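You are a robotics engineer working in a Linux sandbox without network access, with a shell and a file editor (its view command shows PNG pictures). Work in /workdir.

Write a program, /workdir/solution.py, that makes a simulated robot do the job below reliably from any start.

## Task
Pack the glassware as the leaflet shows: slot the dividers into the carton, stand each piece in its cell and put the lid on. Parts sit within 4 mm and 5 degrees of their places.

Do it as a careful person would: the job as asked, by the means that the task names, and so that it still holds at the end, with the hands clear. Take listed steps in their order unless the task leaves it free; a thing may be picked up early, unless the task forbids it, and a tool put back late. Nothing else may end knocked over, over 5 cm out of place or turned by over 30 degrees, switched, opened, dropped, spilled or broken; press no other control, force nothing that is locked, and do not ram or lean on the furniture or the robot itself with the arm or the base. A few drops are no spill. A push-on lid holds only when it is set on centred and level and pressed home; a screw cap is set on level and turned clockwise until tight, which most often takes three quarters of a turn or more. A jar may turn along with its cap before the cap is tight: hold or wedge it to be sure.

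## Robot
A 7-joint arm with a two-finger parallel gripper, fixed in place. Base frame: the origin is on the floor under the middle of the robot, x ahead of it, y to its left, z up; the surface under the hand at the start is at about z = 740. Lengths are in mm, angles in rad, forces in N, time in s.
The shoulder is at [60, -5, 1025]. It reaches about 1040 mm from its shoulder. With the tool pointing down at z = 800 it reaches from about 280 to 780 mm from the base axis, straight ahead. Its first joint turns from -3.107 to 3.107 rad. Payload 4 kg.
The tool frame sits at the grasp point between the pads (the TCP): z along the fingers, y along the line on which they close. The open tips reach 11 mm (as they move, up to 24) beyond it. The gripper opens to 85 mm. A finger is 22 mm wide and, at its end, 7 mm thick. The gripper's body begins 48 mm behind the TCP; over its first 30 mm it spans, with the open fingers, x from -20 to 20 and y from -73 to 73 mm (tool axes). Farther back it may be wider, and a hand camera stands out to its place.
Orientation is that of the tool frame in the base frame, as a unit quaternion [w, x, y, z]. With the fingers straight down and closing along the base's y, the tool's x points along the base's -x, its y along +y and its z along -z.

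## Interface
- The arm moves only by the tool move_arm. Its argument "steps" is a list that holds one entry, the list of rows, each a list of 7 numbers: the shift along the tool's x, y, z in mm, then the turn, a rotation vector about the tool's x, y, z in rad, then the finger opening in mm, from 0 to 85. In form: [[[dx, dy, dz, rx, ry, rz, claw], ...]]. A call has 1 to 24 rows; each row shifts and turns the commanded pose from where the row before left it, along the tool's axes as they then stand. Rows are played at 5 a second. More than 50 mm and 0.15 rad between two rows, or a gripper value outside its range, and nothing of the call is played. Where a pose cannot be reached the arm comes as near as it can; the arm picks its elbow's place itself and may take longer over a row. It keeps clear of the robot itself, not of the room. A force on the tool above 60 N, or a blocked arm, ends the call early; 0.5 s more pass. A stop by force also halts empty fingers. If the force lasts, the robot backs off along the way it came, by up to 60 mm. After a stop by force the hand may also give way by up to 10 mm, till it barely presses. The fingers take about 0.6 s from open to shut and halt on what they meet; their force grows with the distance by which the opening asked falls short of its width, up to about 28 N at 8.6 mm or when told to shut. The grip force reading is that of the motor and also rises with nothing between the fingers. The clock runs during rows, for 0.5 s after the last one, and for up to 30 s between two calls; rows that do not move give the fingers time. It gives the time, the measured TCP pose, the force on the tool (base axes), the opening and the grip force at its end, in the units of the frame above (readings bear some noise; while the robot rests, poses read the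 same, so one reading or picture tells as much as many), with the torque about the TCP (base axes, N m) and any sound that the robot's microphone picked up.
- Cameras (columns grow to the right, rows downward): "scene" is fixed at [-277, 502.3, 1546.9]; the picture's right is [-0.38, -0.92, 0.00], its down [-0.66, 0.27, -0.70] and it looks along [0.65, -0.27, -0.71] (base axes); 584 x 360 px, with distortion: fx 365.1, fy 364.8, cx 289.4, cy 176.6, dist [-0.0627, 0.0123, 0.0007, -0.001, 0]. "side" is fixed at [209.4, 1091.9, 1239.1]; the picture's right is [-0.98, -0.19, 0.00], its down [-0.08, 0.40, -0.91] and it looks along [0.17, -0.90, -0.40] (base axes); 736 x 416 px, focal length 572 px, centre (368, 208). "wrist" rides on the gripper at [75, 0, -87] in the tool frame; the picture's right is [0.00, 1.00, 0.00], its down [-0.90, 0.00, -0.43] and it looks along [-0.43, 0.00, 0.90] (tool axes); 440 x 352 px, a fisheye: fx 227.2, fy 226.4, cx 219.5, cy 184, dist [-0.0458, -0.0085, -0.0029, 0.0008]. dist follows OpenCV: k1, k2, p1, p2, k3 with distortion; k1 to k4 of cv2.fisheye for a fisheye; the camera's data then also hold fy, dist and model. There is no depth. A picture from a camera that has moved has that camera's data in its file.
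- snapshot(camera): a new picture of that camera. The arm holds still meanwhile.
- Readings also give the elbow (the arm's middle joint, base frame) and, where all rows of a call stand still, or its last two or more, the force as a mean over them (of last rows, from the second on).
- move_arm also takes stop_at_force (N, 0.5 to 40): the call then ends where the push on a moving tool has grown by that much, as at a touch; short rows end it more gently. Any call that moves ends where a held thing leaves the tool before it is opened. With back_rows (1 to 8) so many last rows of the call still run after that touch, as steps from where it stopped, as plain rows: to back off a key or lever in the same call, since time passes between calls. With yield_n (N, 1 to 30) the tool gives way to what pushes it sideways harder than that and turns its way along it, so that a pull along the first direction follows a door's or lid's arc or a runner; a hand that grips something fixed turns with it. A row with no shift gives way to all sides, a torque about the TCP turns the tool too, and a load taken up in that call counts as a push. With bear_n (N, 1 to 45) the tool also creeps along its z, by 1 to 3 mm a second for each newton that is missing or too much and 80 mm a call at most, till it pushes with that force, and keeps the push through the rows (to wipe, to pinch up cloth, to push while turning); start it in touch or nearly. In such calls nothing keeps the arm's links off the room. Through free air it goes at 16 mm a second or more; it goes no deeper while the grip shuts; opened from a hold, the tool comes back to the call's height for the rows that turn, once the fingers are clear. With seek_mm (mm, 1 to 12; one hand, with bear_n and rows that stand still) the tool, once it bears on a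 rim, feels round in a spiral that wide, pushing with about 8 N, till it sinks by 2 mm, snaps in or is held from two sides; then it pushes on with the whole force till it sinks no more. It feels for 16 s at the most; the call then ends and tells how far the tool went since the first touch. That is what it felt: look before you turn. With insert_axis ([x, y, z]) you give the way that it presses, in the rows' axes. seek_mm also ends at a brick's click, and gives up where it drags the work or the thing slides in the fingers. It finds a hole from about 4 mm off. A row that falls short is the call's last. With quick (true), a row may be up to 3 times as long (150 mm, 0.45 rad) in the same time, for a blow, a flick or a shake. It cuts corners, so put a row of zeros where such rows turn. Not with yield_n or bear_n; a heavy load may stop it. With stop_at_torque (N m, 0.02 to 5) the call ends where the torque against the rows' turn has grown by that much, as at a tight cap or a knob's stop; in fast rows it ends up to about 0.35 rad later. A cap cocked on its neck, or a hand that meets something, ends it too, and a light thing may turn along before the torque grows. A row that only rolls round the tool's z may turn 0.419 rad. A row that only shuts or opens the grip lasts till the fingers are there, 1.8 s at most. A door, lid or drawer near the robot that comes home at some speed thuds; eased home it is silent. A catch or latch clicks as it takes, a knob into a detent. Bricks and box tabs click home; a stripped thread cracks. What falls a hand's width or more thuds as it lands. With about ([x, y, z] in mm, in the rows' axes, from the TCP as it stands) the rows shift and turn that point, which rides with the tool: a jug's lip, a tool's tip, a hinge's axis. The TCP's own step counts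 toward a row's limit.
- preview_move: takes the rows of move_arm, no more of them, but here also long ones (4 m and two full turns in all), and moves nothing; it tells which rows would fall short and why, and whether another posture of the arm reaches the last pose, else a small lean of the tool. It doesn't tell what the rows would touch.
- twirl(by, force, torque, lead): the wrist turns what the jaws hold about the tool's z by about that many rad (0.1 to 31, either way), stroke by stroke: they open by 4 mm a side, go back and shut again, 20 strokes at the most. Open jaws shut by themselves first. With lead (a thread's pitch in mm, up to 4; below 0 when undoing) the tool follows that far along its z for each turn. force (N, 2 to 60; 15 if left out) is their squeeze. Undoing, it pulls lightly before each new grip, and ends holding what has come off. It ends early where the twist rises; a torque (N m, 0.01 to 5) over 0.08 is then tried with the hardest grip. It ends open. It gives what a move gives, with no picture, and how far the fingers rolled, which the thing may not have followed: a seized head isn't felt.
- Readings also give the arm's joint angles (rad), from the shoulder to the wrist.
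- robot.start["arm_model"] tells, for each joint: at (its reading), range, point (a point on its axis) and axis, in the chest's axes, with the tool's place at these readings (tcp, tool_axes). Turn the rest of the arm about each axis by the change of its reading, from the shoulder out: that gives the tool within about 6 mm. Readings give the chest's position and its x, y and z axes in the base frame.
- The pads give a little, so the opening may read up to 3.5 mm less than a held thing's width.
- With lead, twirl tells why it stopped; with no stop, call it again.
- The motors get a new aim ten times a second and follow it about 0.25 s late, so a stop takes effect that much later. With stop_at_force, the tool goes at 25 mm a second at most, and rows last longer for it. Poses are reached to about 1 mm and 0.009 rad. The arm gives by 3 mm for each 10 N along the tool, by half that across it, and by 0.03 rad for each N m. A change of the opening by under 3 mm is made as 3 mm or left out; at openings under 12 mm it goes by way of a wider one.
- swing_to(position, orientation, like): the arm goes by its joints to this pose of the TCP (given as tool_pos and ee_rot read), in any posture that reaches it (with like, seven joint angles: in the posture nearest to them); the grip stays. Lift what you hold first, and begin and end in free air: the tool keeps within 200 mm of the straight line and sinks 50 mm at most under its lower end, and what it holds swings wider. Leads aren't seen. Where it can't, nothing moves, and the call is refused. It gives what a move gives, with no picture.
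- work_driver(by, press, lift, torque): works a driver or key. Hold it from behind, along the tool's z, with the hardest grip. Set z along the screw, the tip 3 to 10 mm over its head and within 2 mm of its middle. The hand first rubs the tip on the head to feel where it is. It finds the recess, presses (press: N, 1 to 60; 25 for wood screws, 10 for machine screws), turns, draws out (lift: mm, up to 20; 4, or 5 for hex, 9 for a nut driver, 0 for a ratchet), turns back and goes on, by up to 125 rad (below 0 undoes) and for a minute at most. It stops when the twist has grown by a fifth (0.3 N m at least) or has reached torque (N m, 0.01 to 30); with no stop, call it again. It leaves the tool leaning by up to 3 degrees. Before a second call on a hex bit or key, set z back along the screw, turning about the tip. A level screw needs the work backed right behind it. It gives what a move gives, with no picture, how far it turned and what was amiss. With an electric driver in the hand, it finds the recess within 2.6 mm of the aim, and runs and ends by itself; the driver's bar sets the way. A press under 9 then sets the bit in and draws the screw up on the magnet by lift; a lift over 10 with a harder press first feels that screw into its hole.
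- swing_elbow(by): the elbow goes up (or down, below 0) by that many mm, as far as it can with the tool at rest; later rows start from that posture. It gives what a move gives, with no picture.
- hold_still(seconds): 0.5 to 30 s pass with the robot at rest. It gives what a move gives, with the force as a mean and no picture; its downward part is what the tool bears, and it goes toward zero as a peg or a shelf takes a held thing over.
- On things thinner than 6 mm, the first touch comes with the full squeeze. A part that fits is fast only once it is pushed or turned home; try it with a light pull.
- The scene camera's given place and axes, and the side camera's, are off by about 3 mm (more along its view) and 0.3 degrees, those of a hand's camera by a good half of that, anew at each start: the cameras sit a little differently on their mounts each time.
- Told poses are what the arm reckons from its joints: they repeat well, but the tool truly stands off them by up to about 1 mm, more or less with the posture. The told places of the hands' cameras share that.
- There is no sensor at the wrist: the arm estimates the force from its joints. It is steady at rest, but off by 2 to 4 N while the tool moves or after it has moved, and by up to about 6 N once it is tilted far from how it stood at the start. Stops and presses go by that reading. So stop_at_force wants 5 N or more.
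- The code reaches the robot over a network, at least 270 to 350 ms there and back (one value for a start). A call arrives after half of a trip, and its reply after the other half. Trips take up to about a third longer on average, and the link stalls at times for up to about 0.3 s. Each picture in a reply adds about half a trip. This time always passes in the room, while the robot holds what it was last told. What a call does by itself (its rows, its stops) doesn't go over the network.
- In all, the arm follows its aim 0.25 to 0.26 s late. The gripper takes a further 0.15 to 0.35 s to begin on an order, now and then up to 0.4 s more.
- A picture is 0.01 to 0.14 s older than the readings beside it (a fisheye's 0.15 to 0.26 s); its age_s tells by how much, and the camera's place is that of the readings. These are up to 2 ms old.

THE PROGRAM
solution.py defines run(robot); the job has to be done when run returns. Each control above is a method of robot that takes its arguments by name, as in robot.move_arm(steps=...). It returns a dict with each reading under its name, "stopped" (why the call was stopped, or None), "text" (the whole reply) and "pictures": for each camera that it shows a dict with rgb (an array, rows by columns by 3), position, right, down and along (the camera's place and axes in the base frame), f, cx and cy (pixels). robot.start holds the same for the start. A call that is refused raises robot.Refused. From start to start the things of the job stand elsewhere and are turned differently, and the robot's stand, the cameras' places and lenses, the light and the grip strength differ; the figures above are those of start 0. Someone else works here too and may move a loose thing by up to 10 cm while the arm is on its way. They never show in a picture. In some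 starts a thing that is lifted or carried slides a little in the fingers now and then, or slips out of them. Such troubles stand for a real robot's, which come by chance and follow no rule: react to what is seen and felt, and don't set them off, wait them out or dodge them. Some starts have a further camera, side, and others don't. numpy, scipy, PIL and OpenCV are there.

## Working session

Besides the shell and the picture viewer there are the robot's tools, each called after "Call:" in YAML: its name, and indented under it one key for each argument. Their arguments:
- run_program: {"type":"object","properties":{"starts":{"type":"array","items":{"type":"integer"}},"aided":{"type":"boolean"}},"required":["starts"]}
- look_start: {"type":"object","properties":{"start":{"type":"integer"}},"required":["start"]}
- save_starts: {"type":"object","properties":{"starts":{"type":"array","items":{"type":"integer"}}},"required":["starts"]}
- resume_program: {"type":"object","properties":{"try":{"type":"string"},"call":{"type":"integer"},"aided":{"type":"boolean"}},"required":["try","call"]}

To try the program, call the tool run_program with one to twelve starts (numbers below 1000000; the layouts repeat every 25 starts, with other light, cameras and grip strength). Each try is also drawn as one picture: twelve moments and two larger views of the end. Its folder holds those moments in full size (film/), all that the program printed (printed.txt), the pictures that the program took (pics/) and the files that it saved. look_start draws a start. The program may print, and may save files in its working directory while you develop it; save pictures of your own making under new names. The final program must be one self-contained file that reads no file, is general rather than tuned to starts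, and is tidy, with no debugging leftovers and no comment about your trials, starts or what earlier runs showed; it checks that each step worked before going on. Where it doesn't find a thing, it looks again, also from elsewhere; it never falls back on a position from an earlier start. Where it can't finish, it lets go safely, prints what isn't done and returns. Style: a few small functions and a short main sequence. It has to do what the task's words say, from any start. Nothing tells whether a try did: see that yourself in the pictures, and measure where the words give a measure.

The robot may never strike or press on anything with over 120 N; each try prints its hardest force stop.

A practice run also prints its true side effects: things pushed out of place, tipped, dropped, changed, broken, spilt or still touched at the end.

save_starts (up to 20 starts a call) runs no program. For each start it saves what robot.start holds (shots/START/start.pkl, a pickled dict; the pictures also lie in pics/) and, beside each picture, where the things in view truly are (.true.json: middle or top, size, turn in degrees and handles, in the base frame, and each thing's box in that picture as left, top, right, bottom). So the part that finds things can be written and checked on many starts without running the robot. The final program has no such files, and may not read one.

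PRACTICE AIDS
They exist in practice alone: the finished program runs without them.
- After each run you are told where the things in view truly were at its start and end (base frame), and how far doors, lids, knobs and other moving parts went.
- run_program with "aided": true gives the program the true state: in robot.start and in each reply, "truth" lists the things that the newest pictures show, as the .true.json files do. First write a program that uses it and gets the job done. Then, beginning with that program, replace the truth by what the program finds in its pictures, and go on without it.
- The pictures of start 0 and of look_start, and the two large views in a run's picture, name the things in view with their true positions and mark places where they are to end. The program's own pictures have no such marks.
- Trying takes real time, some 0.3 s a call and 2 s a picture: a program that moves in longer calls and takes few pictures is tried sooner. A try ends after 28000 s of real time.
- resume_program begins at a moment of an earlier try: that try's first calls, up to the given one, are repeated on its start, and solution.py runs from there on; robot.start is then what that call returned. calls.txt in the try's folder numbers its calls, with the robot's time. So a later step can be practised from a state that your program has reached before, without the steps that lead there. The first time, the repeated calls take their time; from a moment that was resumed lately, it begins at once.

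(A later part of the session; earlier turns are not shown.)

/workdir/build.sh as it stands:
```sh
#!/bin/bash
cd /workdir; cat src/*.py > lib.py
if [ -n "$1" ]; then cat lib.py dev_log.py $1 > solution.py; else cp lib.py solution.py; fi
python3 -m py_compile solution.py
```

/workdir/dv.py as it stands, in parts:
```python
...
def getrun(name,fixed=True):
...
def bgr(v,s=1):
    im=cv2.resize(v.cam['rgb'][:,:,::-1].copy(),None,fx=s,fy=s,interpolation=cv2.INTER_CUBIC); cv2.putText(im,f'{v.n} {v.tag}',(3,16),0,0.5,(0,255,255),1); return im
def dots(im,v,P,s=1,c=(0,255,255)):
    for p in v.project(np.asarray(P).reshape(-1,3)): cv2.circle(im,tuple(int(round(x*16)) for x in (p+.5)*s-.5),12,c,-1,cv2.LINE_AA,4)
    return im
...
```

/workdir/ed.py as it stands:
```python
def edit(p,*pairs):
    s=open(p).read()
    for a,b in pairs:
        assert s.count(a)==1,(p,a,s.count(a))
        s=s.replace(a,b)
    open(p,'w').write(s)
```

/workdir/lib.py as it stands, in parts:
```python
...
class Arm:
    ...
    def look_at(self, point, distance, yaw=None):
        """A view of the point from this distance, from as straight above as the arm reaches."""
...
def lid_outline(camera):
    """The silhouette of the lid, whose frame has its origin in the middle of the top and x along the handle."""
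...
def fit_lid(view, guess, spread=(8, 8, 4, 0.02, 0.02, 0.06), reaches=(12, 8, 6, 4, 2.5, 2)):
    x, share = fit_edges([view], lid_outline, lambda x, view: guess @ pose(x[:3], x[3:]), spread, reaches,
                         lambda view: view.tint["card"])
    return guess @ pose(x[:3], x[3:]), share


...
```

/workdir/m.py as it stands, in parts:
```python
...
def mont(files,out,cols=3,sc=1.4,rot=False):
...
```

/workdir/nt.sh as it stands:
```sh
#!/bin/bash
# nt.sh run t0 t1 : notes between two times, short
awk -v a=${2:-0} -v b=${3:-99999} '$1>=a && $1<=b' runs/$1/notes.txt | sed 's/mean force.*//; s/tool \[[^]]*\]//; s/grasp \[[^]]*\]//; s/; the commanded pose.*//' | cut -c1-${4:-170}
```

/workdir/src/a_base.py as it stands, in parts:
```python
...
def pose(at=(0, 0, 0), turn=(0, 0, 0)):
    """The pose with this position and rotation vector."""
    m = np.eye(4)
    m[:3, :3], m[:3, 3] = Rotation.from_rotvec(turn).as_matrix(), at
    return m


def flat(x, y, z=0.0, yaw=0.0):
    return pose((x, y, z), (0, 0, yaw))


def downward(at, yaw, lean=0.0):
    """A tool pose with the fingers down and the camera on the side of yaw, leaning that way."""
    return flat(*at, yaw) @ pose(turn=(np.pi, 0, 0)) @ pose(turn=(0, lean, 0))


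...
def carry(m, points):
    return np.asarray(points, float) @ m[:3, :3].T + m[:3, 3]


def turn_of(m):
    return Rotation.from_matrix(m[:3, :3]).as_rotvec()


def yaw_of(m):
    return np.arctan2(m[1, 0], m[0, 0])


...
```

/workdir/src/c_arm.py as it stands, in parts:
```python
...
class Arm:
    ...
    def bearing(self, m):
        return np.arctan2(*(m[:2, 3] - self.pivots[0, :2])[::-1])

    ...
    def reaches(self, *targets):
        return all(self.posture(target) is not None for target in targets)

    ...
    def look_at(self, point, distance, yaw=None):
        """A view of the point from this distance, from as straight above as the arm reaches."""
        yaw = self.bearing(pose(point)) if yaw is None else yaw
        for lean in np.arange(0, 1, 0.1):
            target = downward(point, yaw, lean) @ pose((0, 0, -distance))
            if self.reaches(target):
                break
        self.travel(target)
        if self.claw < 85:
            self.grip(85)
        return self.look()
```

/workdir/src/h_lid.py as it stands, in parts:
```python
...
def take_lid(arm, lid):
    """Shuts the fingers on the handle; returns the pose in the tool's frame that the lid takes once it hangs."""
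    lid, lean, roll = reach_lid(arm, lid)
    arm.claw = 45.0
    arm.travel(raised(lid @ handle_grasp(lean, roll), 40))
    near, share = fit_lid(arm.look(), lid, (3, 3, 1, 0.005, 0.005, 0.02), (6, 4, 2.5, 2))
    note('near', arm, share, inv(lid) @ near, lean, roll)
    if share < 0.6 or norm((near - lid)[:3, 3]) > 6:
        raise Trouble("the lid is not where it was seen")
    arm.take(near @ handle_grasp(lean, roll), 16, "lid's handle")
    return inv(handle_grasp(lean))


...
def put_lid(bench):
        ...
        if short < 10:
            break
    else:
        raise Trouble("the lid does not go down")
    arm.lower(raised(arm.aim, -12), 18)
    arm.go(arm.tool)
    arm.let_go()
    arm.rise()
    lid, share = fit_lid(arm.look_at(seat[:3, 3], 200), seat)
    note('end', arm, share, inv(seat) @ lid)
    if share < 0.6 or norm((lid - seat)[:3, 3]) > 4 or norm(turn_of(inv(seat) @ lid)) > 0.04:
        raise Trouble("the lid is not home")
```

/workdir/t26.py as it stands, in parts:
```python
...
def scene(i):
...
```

View /workdir/runs/017_start1001/film.png

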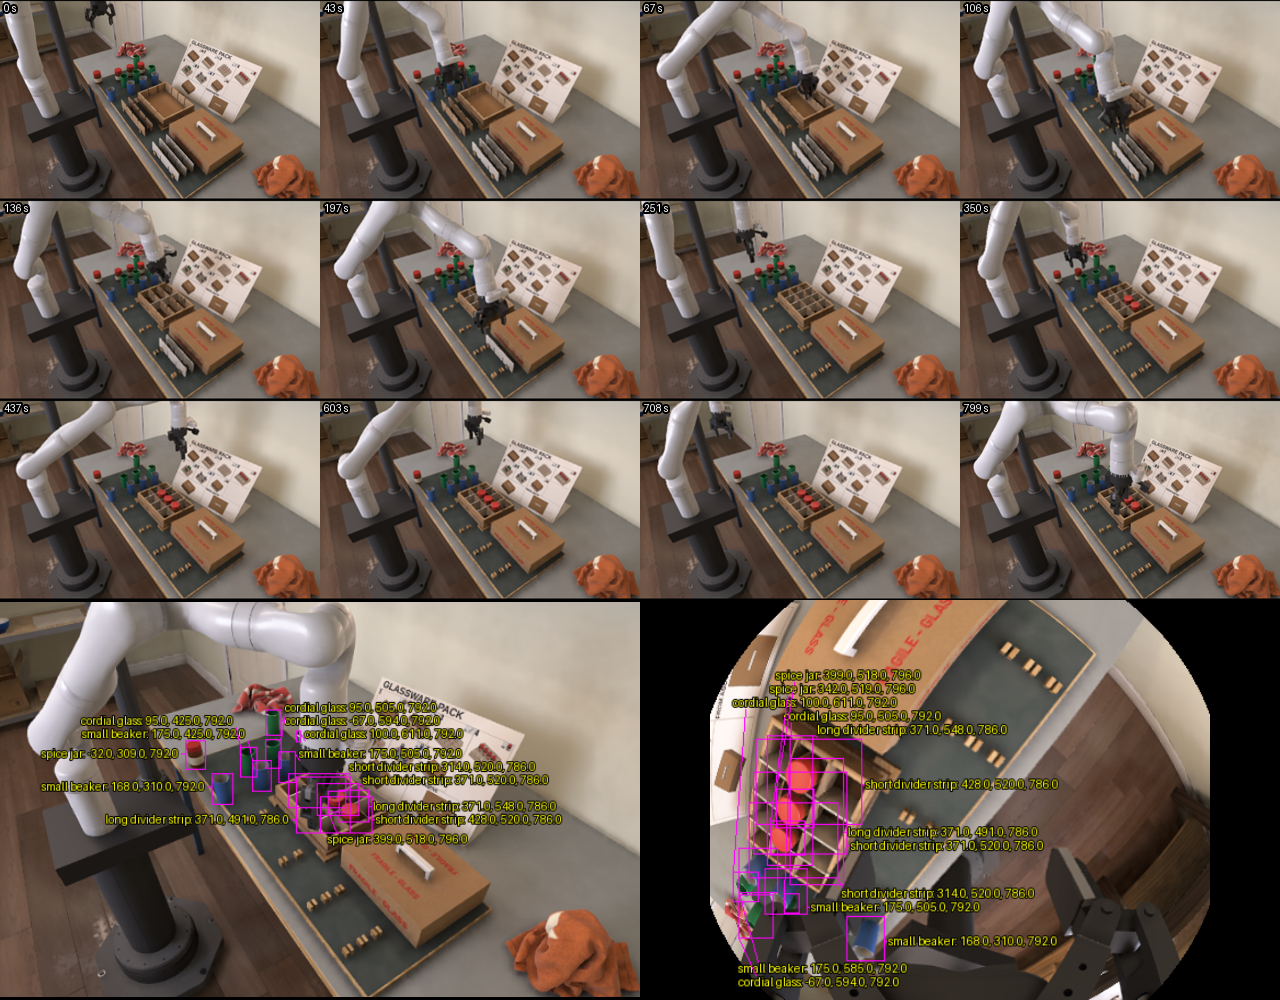

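```bash
cd /workdir && grep -h " end " runs/017*/notes.txt | cut -c1-70; cat > t56.py <<'E'
exec(open('/workdir/t26.py').read().split("\nif __name__")[0])
ims=[]
for name,n in [('017_start1006',83),('017_start1012',87),('017_start1006',86)]:
    L,V=getrun(name); v=V[n]; seat=L['kit']@flat(0,0,840)
    lid,s=fit_lid(v,seat); im=bgr(v,2)
    for P,c in ((seat,(0,255,0)),(lid,(0,0,255))):
        E=lid_outline((inv(P)@v.pose)[:3,3]); dots(im,v,carry(P,E[:,:3]),2,c)
    ims.append(im)
    if n!=86: ims.append(cv2.cvtColor(cv2.resize(np.clip(v.tint['card']*2,0,255).astype(np.uint8),None,fx=2,fy=2),8))
m.mont(ims[:4],'v/a.png',2,.8)
E
python3 t56.py
```

```text
711 v75 end 0.96 [0.3 0.0 -0.3 | 13 8 1] F [0.0, 0.5, -0.5] w 85.1 mea
853 v83 end 0.81 [-4.3 6.3 1.9 | -4 -52 -3] F [0.0, -0.9, -0.2] w 85.2
714 v75 end 0.95 [-1.0 -0.4 -0.2 | 6 2 -3] F [-0.5, -0.1, -0.6] w 85.3
218 v26 SHORT [-7.8 1.2 17.3 | 5 4 2] None F [0.0, 1.4, 0.1] w 85.3 ou
218 v27 TROUBLE the arm was stopped on its way F [0.0, 1.4, 0.1] w 85.
752 v82 end 0.99 [-2.0 -0.7 0.8 | 1 -2 -1] F [-0.3, 1.7, 0.2] w 85.3 m
904 v87 end 0.81 [-3.9 5.3 2.0 | -1 -47 -1] F [2.6, -1.8, -2.7] w 84.9
957 v96 end 0.80 [-2.9 5.9 2.2 | 1 -51 1] F [0.5, -0.3, -2.6] w 85.2 m
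1008 v105 end 0.74 [-2.3 5.9 2.3 | -28 -20 2] F [0.7, -1.1, -1.1] w 85
1064 v115 end 0.86 [-0.7 5.3 1.5 | -12 -29 2] F [0.5, -1.3, -2.4] w 85
1115 v124 end 0.96 [-1.3 -1.3 -1.3 | 18 12 2] F [1.2, 0.3, -1.3] w 85.
800 v88 end 0.97 [-1.1 -1.2 -0.7 | 8 6 -2] F [3.1, -1.0, -1.7] w 85.2 
896 v86 end 0.97 [-1.2 -2.4 0.2 | 16 5 -3] F [1.3, 2.8, -1.1] w 85.1 m
760 v80 end 1.00 [-2.1 2.7 0.9 | -5 -16 -2] F [-0.9, 0.6, -0.9] w 85.0
723 v79 end 0.97 [-0.4 -1.4 -0.8 | 6 7 1] F [1.2, -1.6, -0.6] w 85.3 m
```

View /workdir/v/a.png

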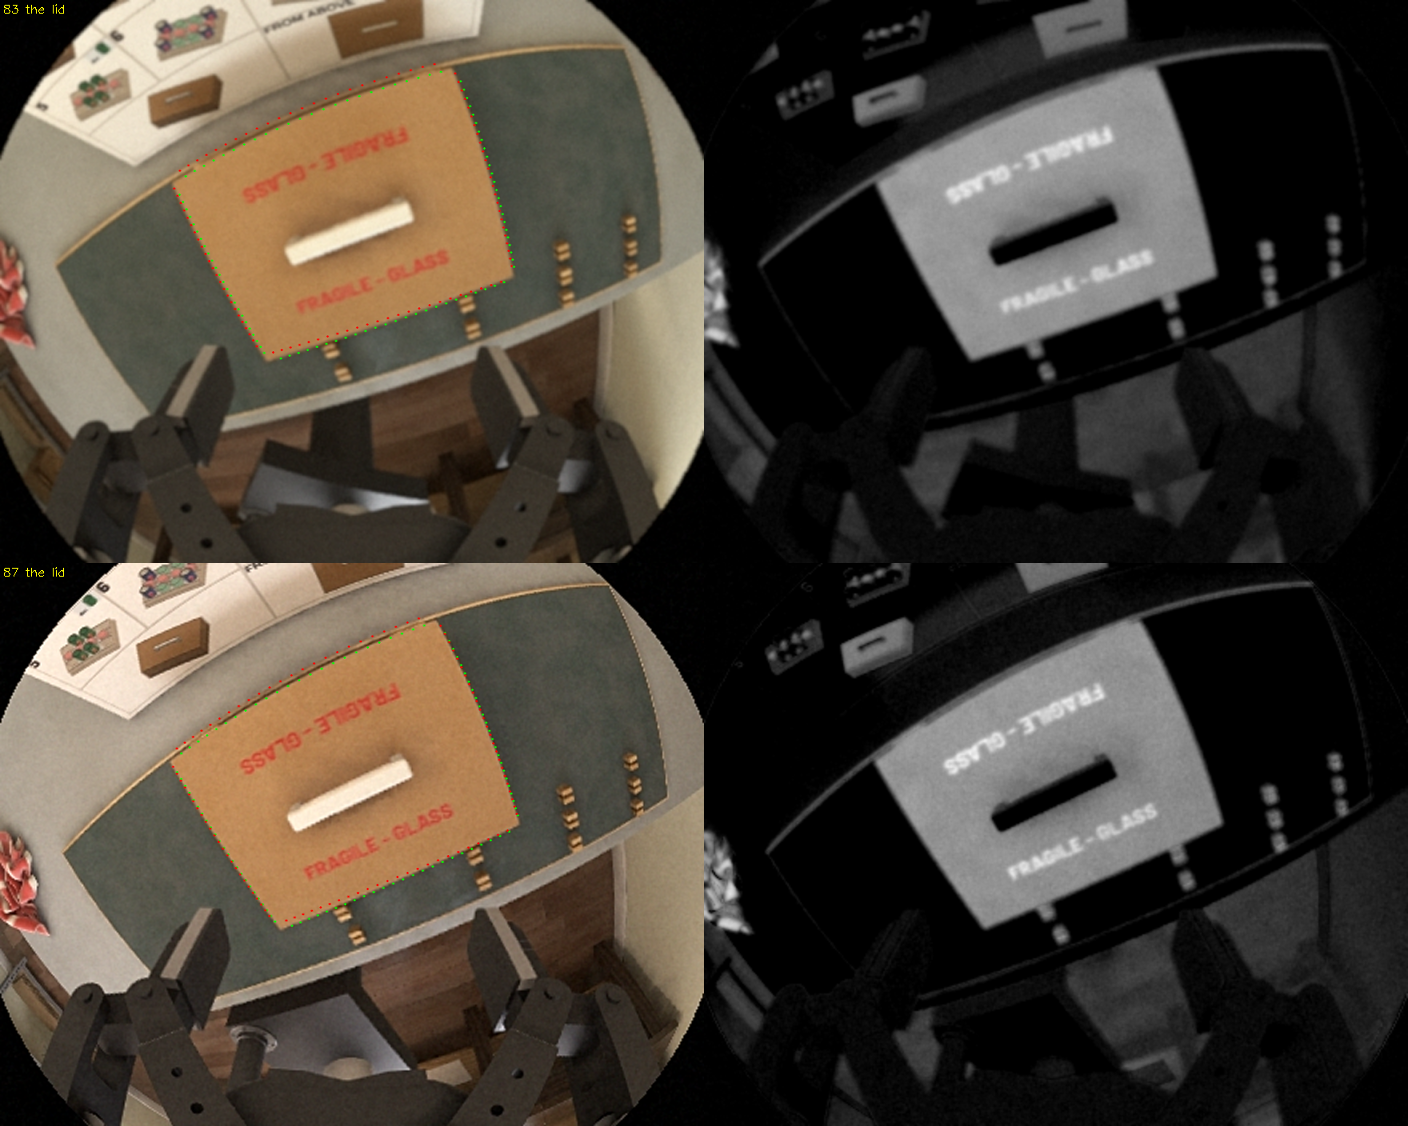

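```bash
cd /workdir && awk '$1>=170 && $1<=260' runs/017_start1010/notes.txt | cut -c1-330; echo; ./nt.sh 017_start1014 280 375 250| cut -c1-250; echo; ./nt.sh 017_start1017 425 480 250
```

```text
173 v20 down 1.27 F [-1.7, 1.3, 4.0] w 2.7
177 v21 seated 0.96 [-57.3 -0.0 814.0 | 0 0 1574] F [-0.6, 1.7, -0.5] w 16.8
177 v21 == divider 5 F [-0.6, 1.7, -0.5] w 16.8
183 v22 lid 0.95 [289.4 2.8 821.8 | 7 -10 3138] F [-2.0, 2.1, -1.2] w 85.3 mean force: [-1.93, 2.2, -1.11]
189 v23 rack 1.00 [283.3 -130.8 810.0 | 0 0 -6] F [-0.8, 1.9, 1.9] w 85.3
193 v23 SHORT [12.4 -3.1 -31.3 | 16 3 -3] stopped in row 4: the force on the tool changed by as much as was asked; the commanded pose now lies on the row's line, as far along as the tool got F [-2.1, 0.8, 3.6] w 14.1 stopped in row 4: the force on the tool changed by as much as was asked; the commanded pose now lies on the row's
193 v24 TROUBLE the way to the divider is blocked F [-2.1, 0.8, 3.6] w 14.1 stopped in row 4: the force on the tool changed by as much as was asked; the commanded pose now lies on the row's line, as far along as the tool got
200 v25 lid 0.84 [301.4 -23.2 820.7 | 5 -3 3134] F [-0.8, 1.0, 0.3] w 85.3 mean force: [-0.75, 0.92, 0.36]
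207 v26 near 0.88 [-1.9 -1.1 2.7 | 4 -2 5] 0.35 0 F [-0.9, 1.0, 0.4] w 45.1
218 v26 SHORT [-7.8 1.2 17.3 | 5 4 2] None F [0.0, 1.4, 0.1] w 85.3 out of reach, approached as far as the arm can: row 4 (row 4: joint 4 at its end (1 is at the shoulder); short by 20.0 mm and 0.0 rad)
218 v27 TROUBLE the arm was stopped on its way F [0.0, 1.4, 0.1] w 85.3 out of reach, approached as far as the arm can: row 4 (row 4: joint 4 at its end (1 is at the shoulder); short by 20.0 mm and 0.0 rad)
224 v28 lid 1.00 [301.4 3.1 820.2 | -4 3 3131] F [-1.1, -0.5, 0.3] w 85.3
230 v29 rack 0.96 [283.2 -131.2 810.0 | 0 0 -7] F [-0.2, 1.4, 0.3] w 85.3
244 v31   carton 0.86 [-0.3 -0.1 -0.6 | 0 0 -2] F [-0.4, 0.5, 1.0] w 2.7
244 v31 hover 1.00 [-0.4 -0.1 -0.0 | 0 -0 1] F [-0.4, 0.5, 1.0] w 2.7
254 v31 down 2.11 F [-1.5, 0.4, 5.2] w 2.7
258 v32 seated 0.96 [55.8 -0.0 814.0 | 0 0 1570] F [0.3, 1.5, -0.4] w 16.8
258 v32 == finding the pieces F [0.3, 1.5, -0.4] w 16.8

282 v35 field b(-194,-95)1.00 b(-179,-210)1.00 g(-292,-163)0.92 g(-274,-95)0.83 j(-403,-188)1.00 g(-274,86)0.97 b(-194,64)1.00 b(-194,-15)1.00 j(-349,110)1.00 j(-354,-13)0.97 j(-354,-93)1.00 g(-294,-23)0.83  F [1.7, -4.1, 1.1] w 85.2
288 v36 near 0.80 [-0.8 -0.2 0.1 | -0 -1 0] room 11.03 in [-0.0 0.0 42.1 | 2221 2221 0] F [-0.3, -0.6, 0.1] w 62.4
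296 v36 SHORT [0.0 0.2 25.0 | 1 -3 3] stopped in row 5: the held thing left the tool
303 v37 field b(-194,-95)1.00 b(-179,-210)1.00 g(-292,-163)0.92 g(-274,-95)0.83 j(-403,-188)1.00 g(-274,86)0.97 b(-194,64)1.00 b(-194,-15)1.00 j(-354,-93)1.00 j(-349,110)1.00 j(-353,-15)0.97 g(-294,-23)0.89  F [1.4, 0.2, -0.5] w 85.2 
303 v38 TROUBLE the arm was stopped on its way F [1.4, 0.2, -0.5] w 85.2 
307 v39 field b(-194,-95)1.00 b(-179,-210)1.00 g(-292,-163)0.92 g(-274,-95)0.83 j(-403,-188)1.00 g(-274,86)0.97 b(-194,64)1.00 b(-194,-15)1.00 j(-354,-93)1.00 j(-349,110)1.00 j(-353,-15)0.97 g(-294,-24)0.89  F [1.6, -0.2, -0.8] w 85.2
319 v40 near 0.88 [-0.6 -1.3 0.8 | -0 1 0] room 13.15 in [-0.8 2.8 44.0 | 2388 -1833 240] F [-0.4, -2.2, -0.4] w 62.4
327 v40 SHORT [0.0 -0.2 0.2 | 0 -3 -2] stopped in row 5: the held thing left the tool
338 v41 field b(-194,-95)1.00 b(-179,-210)1.00 g(-292,-163)0.92 g(-274,-95)0.83 j(-403,-188)1.00 g(-274,86)0.97 b(-194,64)1.00 b(-194,-15)1.00 j(-354,-93)1.00 j(-349,110)1.00 j(-353,-9)0.97 g(-294,-24)0.86  F [0.4, -2.0, -2.1] w 84.8 
338 v42 TROUBLE the arm was stopped on its way F [0.4, -2.0, -2.1] w 84.8 
342 v43 field b(-194,-95)1.00 b(-179,-210)1.00 g(-292,-163)0.92 g(-274,-95)0.83 j(-403,-188)1.00 g(-274,86)0.97 b(-194,64)1.00 b(-194,-15)1.00 j(-354,-93)1.00 j(-349,110)1.00 j(-352,-9)0.97 g(-294,-23)0.86  F [0.2, -2.4, -0.3] w 84.8
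348 v44 near 0.00 [0.0 0.0 0.0 | -0 0 -0] room 13.24 in [-0.0 0.0 42.1 | 2221 2221 0] F [2.1, -0.7, 1.4] w 62.1
355 v45 field b(-194,-95)1.00 b(-179,-210)1.00 g(-292,-163)0.92 g(-274,-95)0.83 j(-403,-188)1.00 g(-274,86)0.97 b(-194,64)1.00 b(-194,-15)1.00 j(-354,-93)1.00 j(-349,110)1.00 j(-402,-35)1.00 g(-294,-23)0.86  F [2.5, -1.7, -1.2] w 84.8 
355 v46 TROUBLE the jar is not where it was seen F [2.5, -1.7, -1.2] w 84.8 
360 v47 field b(-194,-95)1.00 b(-179,-210)1.00 g(-292,-163)0.92 g(-274,-95)0.83 j(-403,-188)1.00 g(-274,86)0.97 b(-194,64)1.00 b(-194,-15)1.00 j(-354,-93)1.00 j(-402,-35)1.00 g(-294,-23)0.86 j(-349,111)0.97 [-186.0 222.0 741.6 | 0 0 -200] F [1.9, -1.
366 v48 near 0.82 [0.5 0.5 0.4 | -0 -0 0] room 18.41 in [-0.4 -1.3 43.1 | -2442 -1874 -122] F [1.8, -1.1, 0.4] w 62.1

427 v45 SHORT [-0.3 0.4 -0.3 | -1 -2 -2] stopped in row 1: the force on the tool changed by as much as was asked
427 v45 down 0.58 [0.62, 0.808, 0.346, 1.365, -0.291, 1.023, -0.223] F [-1.3, 0.8, 1.1] w 43.6 stopped in row 1: the force on the tool changed by as much as was asked
430 v46   filled 0.82 [-0.6 -1.1 0.3 | -0 0 0] F [0.3, 0.3, -2.2] w 57.8
430 v46 == glass 1 F [0.3, 0.3, -2.2] w 57.8
436 v47 field b(-208,-98)1.00 g(-428,-92)0.89 g_(-425,202)0.99 b(-204,94)1.00 b(-195,-16)1.00 b(-195,-177)1.00 g(-275,-15)0.97 g(-289,100)0.92  F [2.6, 0.8, -1.4] w 85.1 
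443 v48 near 0.83 [-0.7 -0.3 0.5 | -1 1 0] room 17.25 in [0.0 0.0 42.1 | 3142 0 0] F [-0.6, 0.6, 1.3] w 62.4
457 v49 field b(-208,-98)1.00 g(-428,-92)0.89 g_(-425,202)0.99 b(-204,94)1.00 b(-195,-16)1.00 b(-195,-177)1.00 g(-289,100)0.92 g(-329,-27)0.89  F [-0.3, 1.0, -3.1] w 84.8 
457 v50 TROUBLE the glass is not in the fingers F [-0.3, 1.0, -3.1] w 84.8 
462 v51 field b(-208,-98)1.00 g(-428,-92)0.89 g_(-425,202)0.99 b(-204,94)1.00 b(-195,-16)1.00 b(-195,-177)1.00 g(-329,-27)0.89 g(-290,100)1.00 [-258.0 162.0 741.8 | 0 0 40] F [-0.6, -0.2, -0.3] w 84.8
468 v52 near 0.69 [0.1 -0.1 0.0 | 1 -1 -0] room 13.78 in [-0.0 0.0 42.1 | 2492 1912 0] F [-0.6, 0.3, 0.0] w 62.0
```

```bash
cd /workdir && python3 - <<'E'
from ed import edit
edit('src/c_arm.py',
('''        for lean in np.arange(0, 1, 0.1):
            target = downward(point, yaw, lean) @ pose((0, 0, -distance))
''','''        ways = itertools.product(np.arange(0, 1, 0.1), (0, 0.8, -0.8, 1.6, -1.6))
        for lean, turn in sorted(ways, key=lambda way: way[0] + 0.3 * abs(way[1])):
            target = downward(point, yaw + turn, lean) @ pose((0, 0, -distance))
'''))
E
./build.sh x_none.py; cat > t57.py <<'E'
exec(open('/workdir/t26.py').read().split("\nif __name__")[0])
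def la(a,point,distance=170,yaw=None):
    yaw = a.bearing(pose(point)) if yaw is None else yaw
    ways = itertools.product(np.arange(0, 1, 0.1), (0, 0.8, -0.8, 1.6, -1.6))
    for lean, turn in sorted(ways, key=lambda way: way[0] + 0.3 * abs(way[1])):
        if a.reaches(downward(point, yaw + turn, lean) @ pose((0, 0, -distance))): return '%d%s'%(lean*10,{0:' ',.8:'a',-.8:'b',1.6:'A',-1.6:'B'}[turn])
    return '--'
for i in (1,12,21,13):
    a,K,F=scene(i); print(i)
    for y in range(250,-290,-40):
        print('%4d'%y,*[la(a,carry(K,(x,y,830))) for x in range(-620,-100,40)])
    print([la(a,carry(K,(0,0,840)),130,yaw_of(K)+w) for w in (0,np.pi)])
E
time python3 t57.py
```

```text
1
 250 7  6  5  5  4  4  3  3  3  3  3  3  3 
 210 6  5  4  4  3  3  2  2  2  2  2  2  2 
 170 5  5  4  3  3  2  2  1  1  1  1  1  1 
 130 5  4  3  3  2  1  1  0  0  0  0  0  1 
  90 4  3  3  2  1  1  0  0  0  0  0  0  0 
  50 4  3  2  1  1  0  0  0  0  0  0  0  0 
  10 4  3  2  1  0  0  0  0  0  0  0  0  0 
 -30 3  2  1  0  0  0  0  0  0  0  0  0  0 
 -70 3  2  1  0  0  0  0  0  0  0  0  0  0 
-110 2a 1  0  0  0  0  0  0  0  0  0  0  0 
-150 2  1  0  0  0  0  0  0  0  0  0  0  0 
-190 5a 1A 0  4a 3a 2a 0  0  0  0  0  0  0 
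-230 3A 1A 5a 4a 3a 2a 1a 0  0  0  0  0  0 
-270 3A 5b 3b 3A 3A 2A 1A 0  0  0  0  0  0 
['0 ', '0 ']
12
 250 8  7  6  5  5  4  4  3  3  3  3  3  3 
 210 7  6  5  5  4  3  3  2  2  2  2  2  2 
 170 7  6  5  4  3  3  2  2  1  1  1  1  1 
 130 6  5  4  3  3  2  1  1  1  0  0  0  0 
  90 6  5  4  3  2  1  1  0  0  0  0  0  0 
  50 5  4  3  2  1  1  0  0  0  0  0  0  0 
  10 5  4  3  2  1  0  0  0  0  0  0  0  0 
 -30 5  3  2  1  0  0  0  0  0  0  0  0  0 
 -70 4  3  2  1  0  0  0  0  0  0  0  0  0 
-110 3a 2a 2  1  0  0  0  0  0  0  0  0  0 
-150 3a 2a 1a 0  0  0  0  0  0  0  0  0  0 
-190 3a 2a 1  0  4a 3a 2a 1a 0  0  0  0  0 
-230 6a 3A 1A 5a 4a 3a 2a 2a 0  0  0  0  0 
-270 6b 3A 5b 4b 3A 3A 2A 1A 1A 0  0  0  0 
['0 ', '0 ']
21
 250 2  2  2  2  1  1  1  1  1  1  2  2  2 
 210 1  1  1  1  1  1  0  0  1  1  1  1  1 
 170 1  0  0  0  0  0  0  0  0  0  0  0  0 
 130 0  0  0  0  0  0  0  0  0  0  0  0  0 
  90 0  0  0  0  0  0  0  0  0  0  0  0  0 
  50 0  0  0  0  0  0  0  0  0  0  0  0  0 
  10 0  0  0  0  0  0  0  0  0  0  0  0  0 
 -30 0  0  0  0  0  0  0  0  0  0  0  0  0 
 -70 0  0  0  0  0  0  0  0  0  0  0  0  0 
-110 0  0  0  0  0  0  0  0  0  0  0  0  0 
-150 0  0  0  0  0  0  0  0  0  0  0  0  0 
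-190 0  0  0  0  0  0  0  0  0  0  0  0  0 
-230 0  0  0  0  0  1A 2A 2A 0  0  0  0  0 
-270 0  0  0  2A 3A 3A 3A 3A 3A 2A 0  0  0 
['0 ', '0 ']
13
 250 4  3  3  3  3  3  3  3  3  3  3  3  3 
 210 3  3  2  2  2  2  2  2  2  2  2  2  2 
 170 2  2  2  1  1  1  1  1  1  1  1  1  2 
 130 1  1  1  1  0  0  0  0  0  0  0  1  1 
  90 1  0  0  0  0  0  0  0  0  0  0  0  0 
  50 0  0  0  0  0  0  0  0  0  0  0  0  0 
  10 0  0  0  0  0  0  0  0  0  0  0  0  0 
 -30 0  0  0  0  0  0  0  0  0  0  0  0  0 
 -70 0  0  0  0  0  0  0  0  0  0  0  0  0 
-110 0  0  0  0  0  0  0  0  0  0  0  0  0 
-150 0  0  0  0  0  0  0  0  0  0  0  0  0 
-190 0  0  0  0  0  0  0  0  0  0  0  0  0 
-230 0  0  0  0  0  0  0  0  0  0  0  0  0 
-270 0  0  0  0  0  0  0  0  0  0  0  0  0 
['0 ', '0 ']
real	0m17.103s
user	0m17.202s
sys	0m0.064s
```

```bash
cd /workdir && python3 - <<'E'
from ed import edit
edit('src/h_lid.py',
('''    lid, share = fit_lid(arm.look_at(seat[:3, 3], 200), seat)
''','''    lid, share = fit_lid(arm.look_at(seat[:3, 3], 130, yaw_of(seat)), seat, reaches=(4, 2.5, 2))
'''),
('''norm((near - lid)[:3, 3]) > 6:''','''norm((near - lid)[:3, 3]) > 10:'''))
E
./build.sh x_none.py; cat > t58.py <<'E'
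exec(open('/workdir/t26.py').read().split("\nif __name__")[0])
import os
for d in sorted(glob.glob('runs/01[67]_*')):
    L,V=getrun(d[5:]); K=L['kit']; o=[]
    for l in open(d+'/notes.txt'):
        w=l.split(); v=V[int(w[1][1:])]
        if w[2]=='carton': K=K@flat(*[float(t.strip('[]')) for t in w[4:7]],float(w[10].strip(']'))/1000)
        if w[2]=='end':
            seat=K@flat(0,0,840); lid,s=fit_lid(v,seat,reaches=(4,2.5,2)); e=inv(seat)@lid
            print(d[5:],'%.2f'%s,e[:3,3].round(1),(turn_of(e)*1000).round())
E
python3 t58.py
```

```text
016_start117 0.90 [-0.8 -1.4 -0.8] [12.  8. -2.]
016_start120 0.96 [ 2.3 -1.8 -0.4] [ 6.  2. -2.]
016_start206 0.97 [0.8 0.3 0.1] [5. 4. 6.]
016_start316 0.94 [ 0.8 -0.9  0.1] [ 8.  3. -3.]
016_start408 0.96 [ 0.2 -0.7  0.5] [8. 5. 4.]
016_start418 0.92 [-0.  -0.6 -0.4] [16.  7. -4.]
016_start511 0.96 [-0.5  0.7  0. ] [11.  6. -4.]
016_start615 0.97 [-0.3  0.2  0. ] [ 4. -2. -3.]
016_start704 0.96 [-0.3  0.2  0.3] [9. 4. 2.]
016_start807 0.97 [-0.3 -1.9 -0.9] [11.  8. -4.]
017_start1000 0.96 [ 0.3  0.  -0.4] [13.  8.  1.]
017_start1006 0.91 [-1.1 -0.6 -0.9] [17.  8.  1.]
017_start1009 0.95 [-1.  -0.4 -0.1] [ 6.  2. -4.]
017_start1010 0.99 [-2.  -0.8  0.6] [ 1. -2. -1.]
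017_start1012 0.96 [-1.1 -1.4 -1.3] [20. 10.  2.]
017_start1012 0.96 [ 0.1 -1.  -1.2] [18. 11.  4.]
017_start1012 0.95 [-0.2 -1.  -1.3] [22. 16.  6.]
017_start1012 0.92 [ 1.4 -0.9 -1.7] [25. 16. -0.]
017_start1012 0.96 [-1.4 -1.3 -1.3] [18. 12.  2.]
017_start1014 0.97 [-1.  -1.3 -0.6] [ 9.  6. -2.]
017_start1017 0.97 [-1.1 -2.4  0.2] [16.  6. -3.]
017_start1021 1.00 [-2.2  2.8  0.9] [ -5. -16.  -2.]
017_start1024 0.97 [-0.3 -1.3 -0.7] [6. 7. 1.]
```

```bash
cd /workdir && python3 - <<'E'
from ed import edit
edit('src/h_lid.py',('''norm((lid - seat)[:3, 3]) > 4 or norm(turn_of(inv(seat) @ lid)) > 0.04''','''norm((lid - seat)[:3, 3]) > 5 or norm(turn_of(inv(seat) @ lid)) > 0.06'''))
E
./build.sh x_none.py
```

```text
(no output)
```

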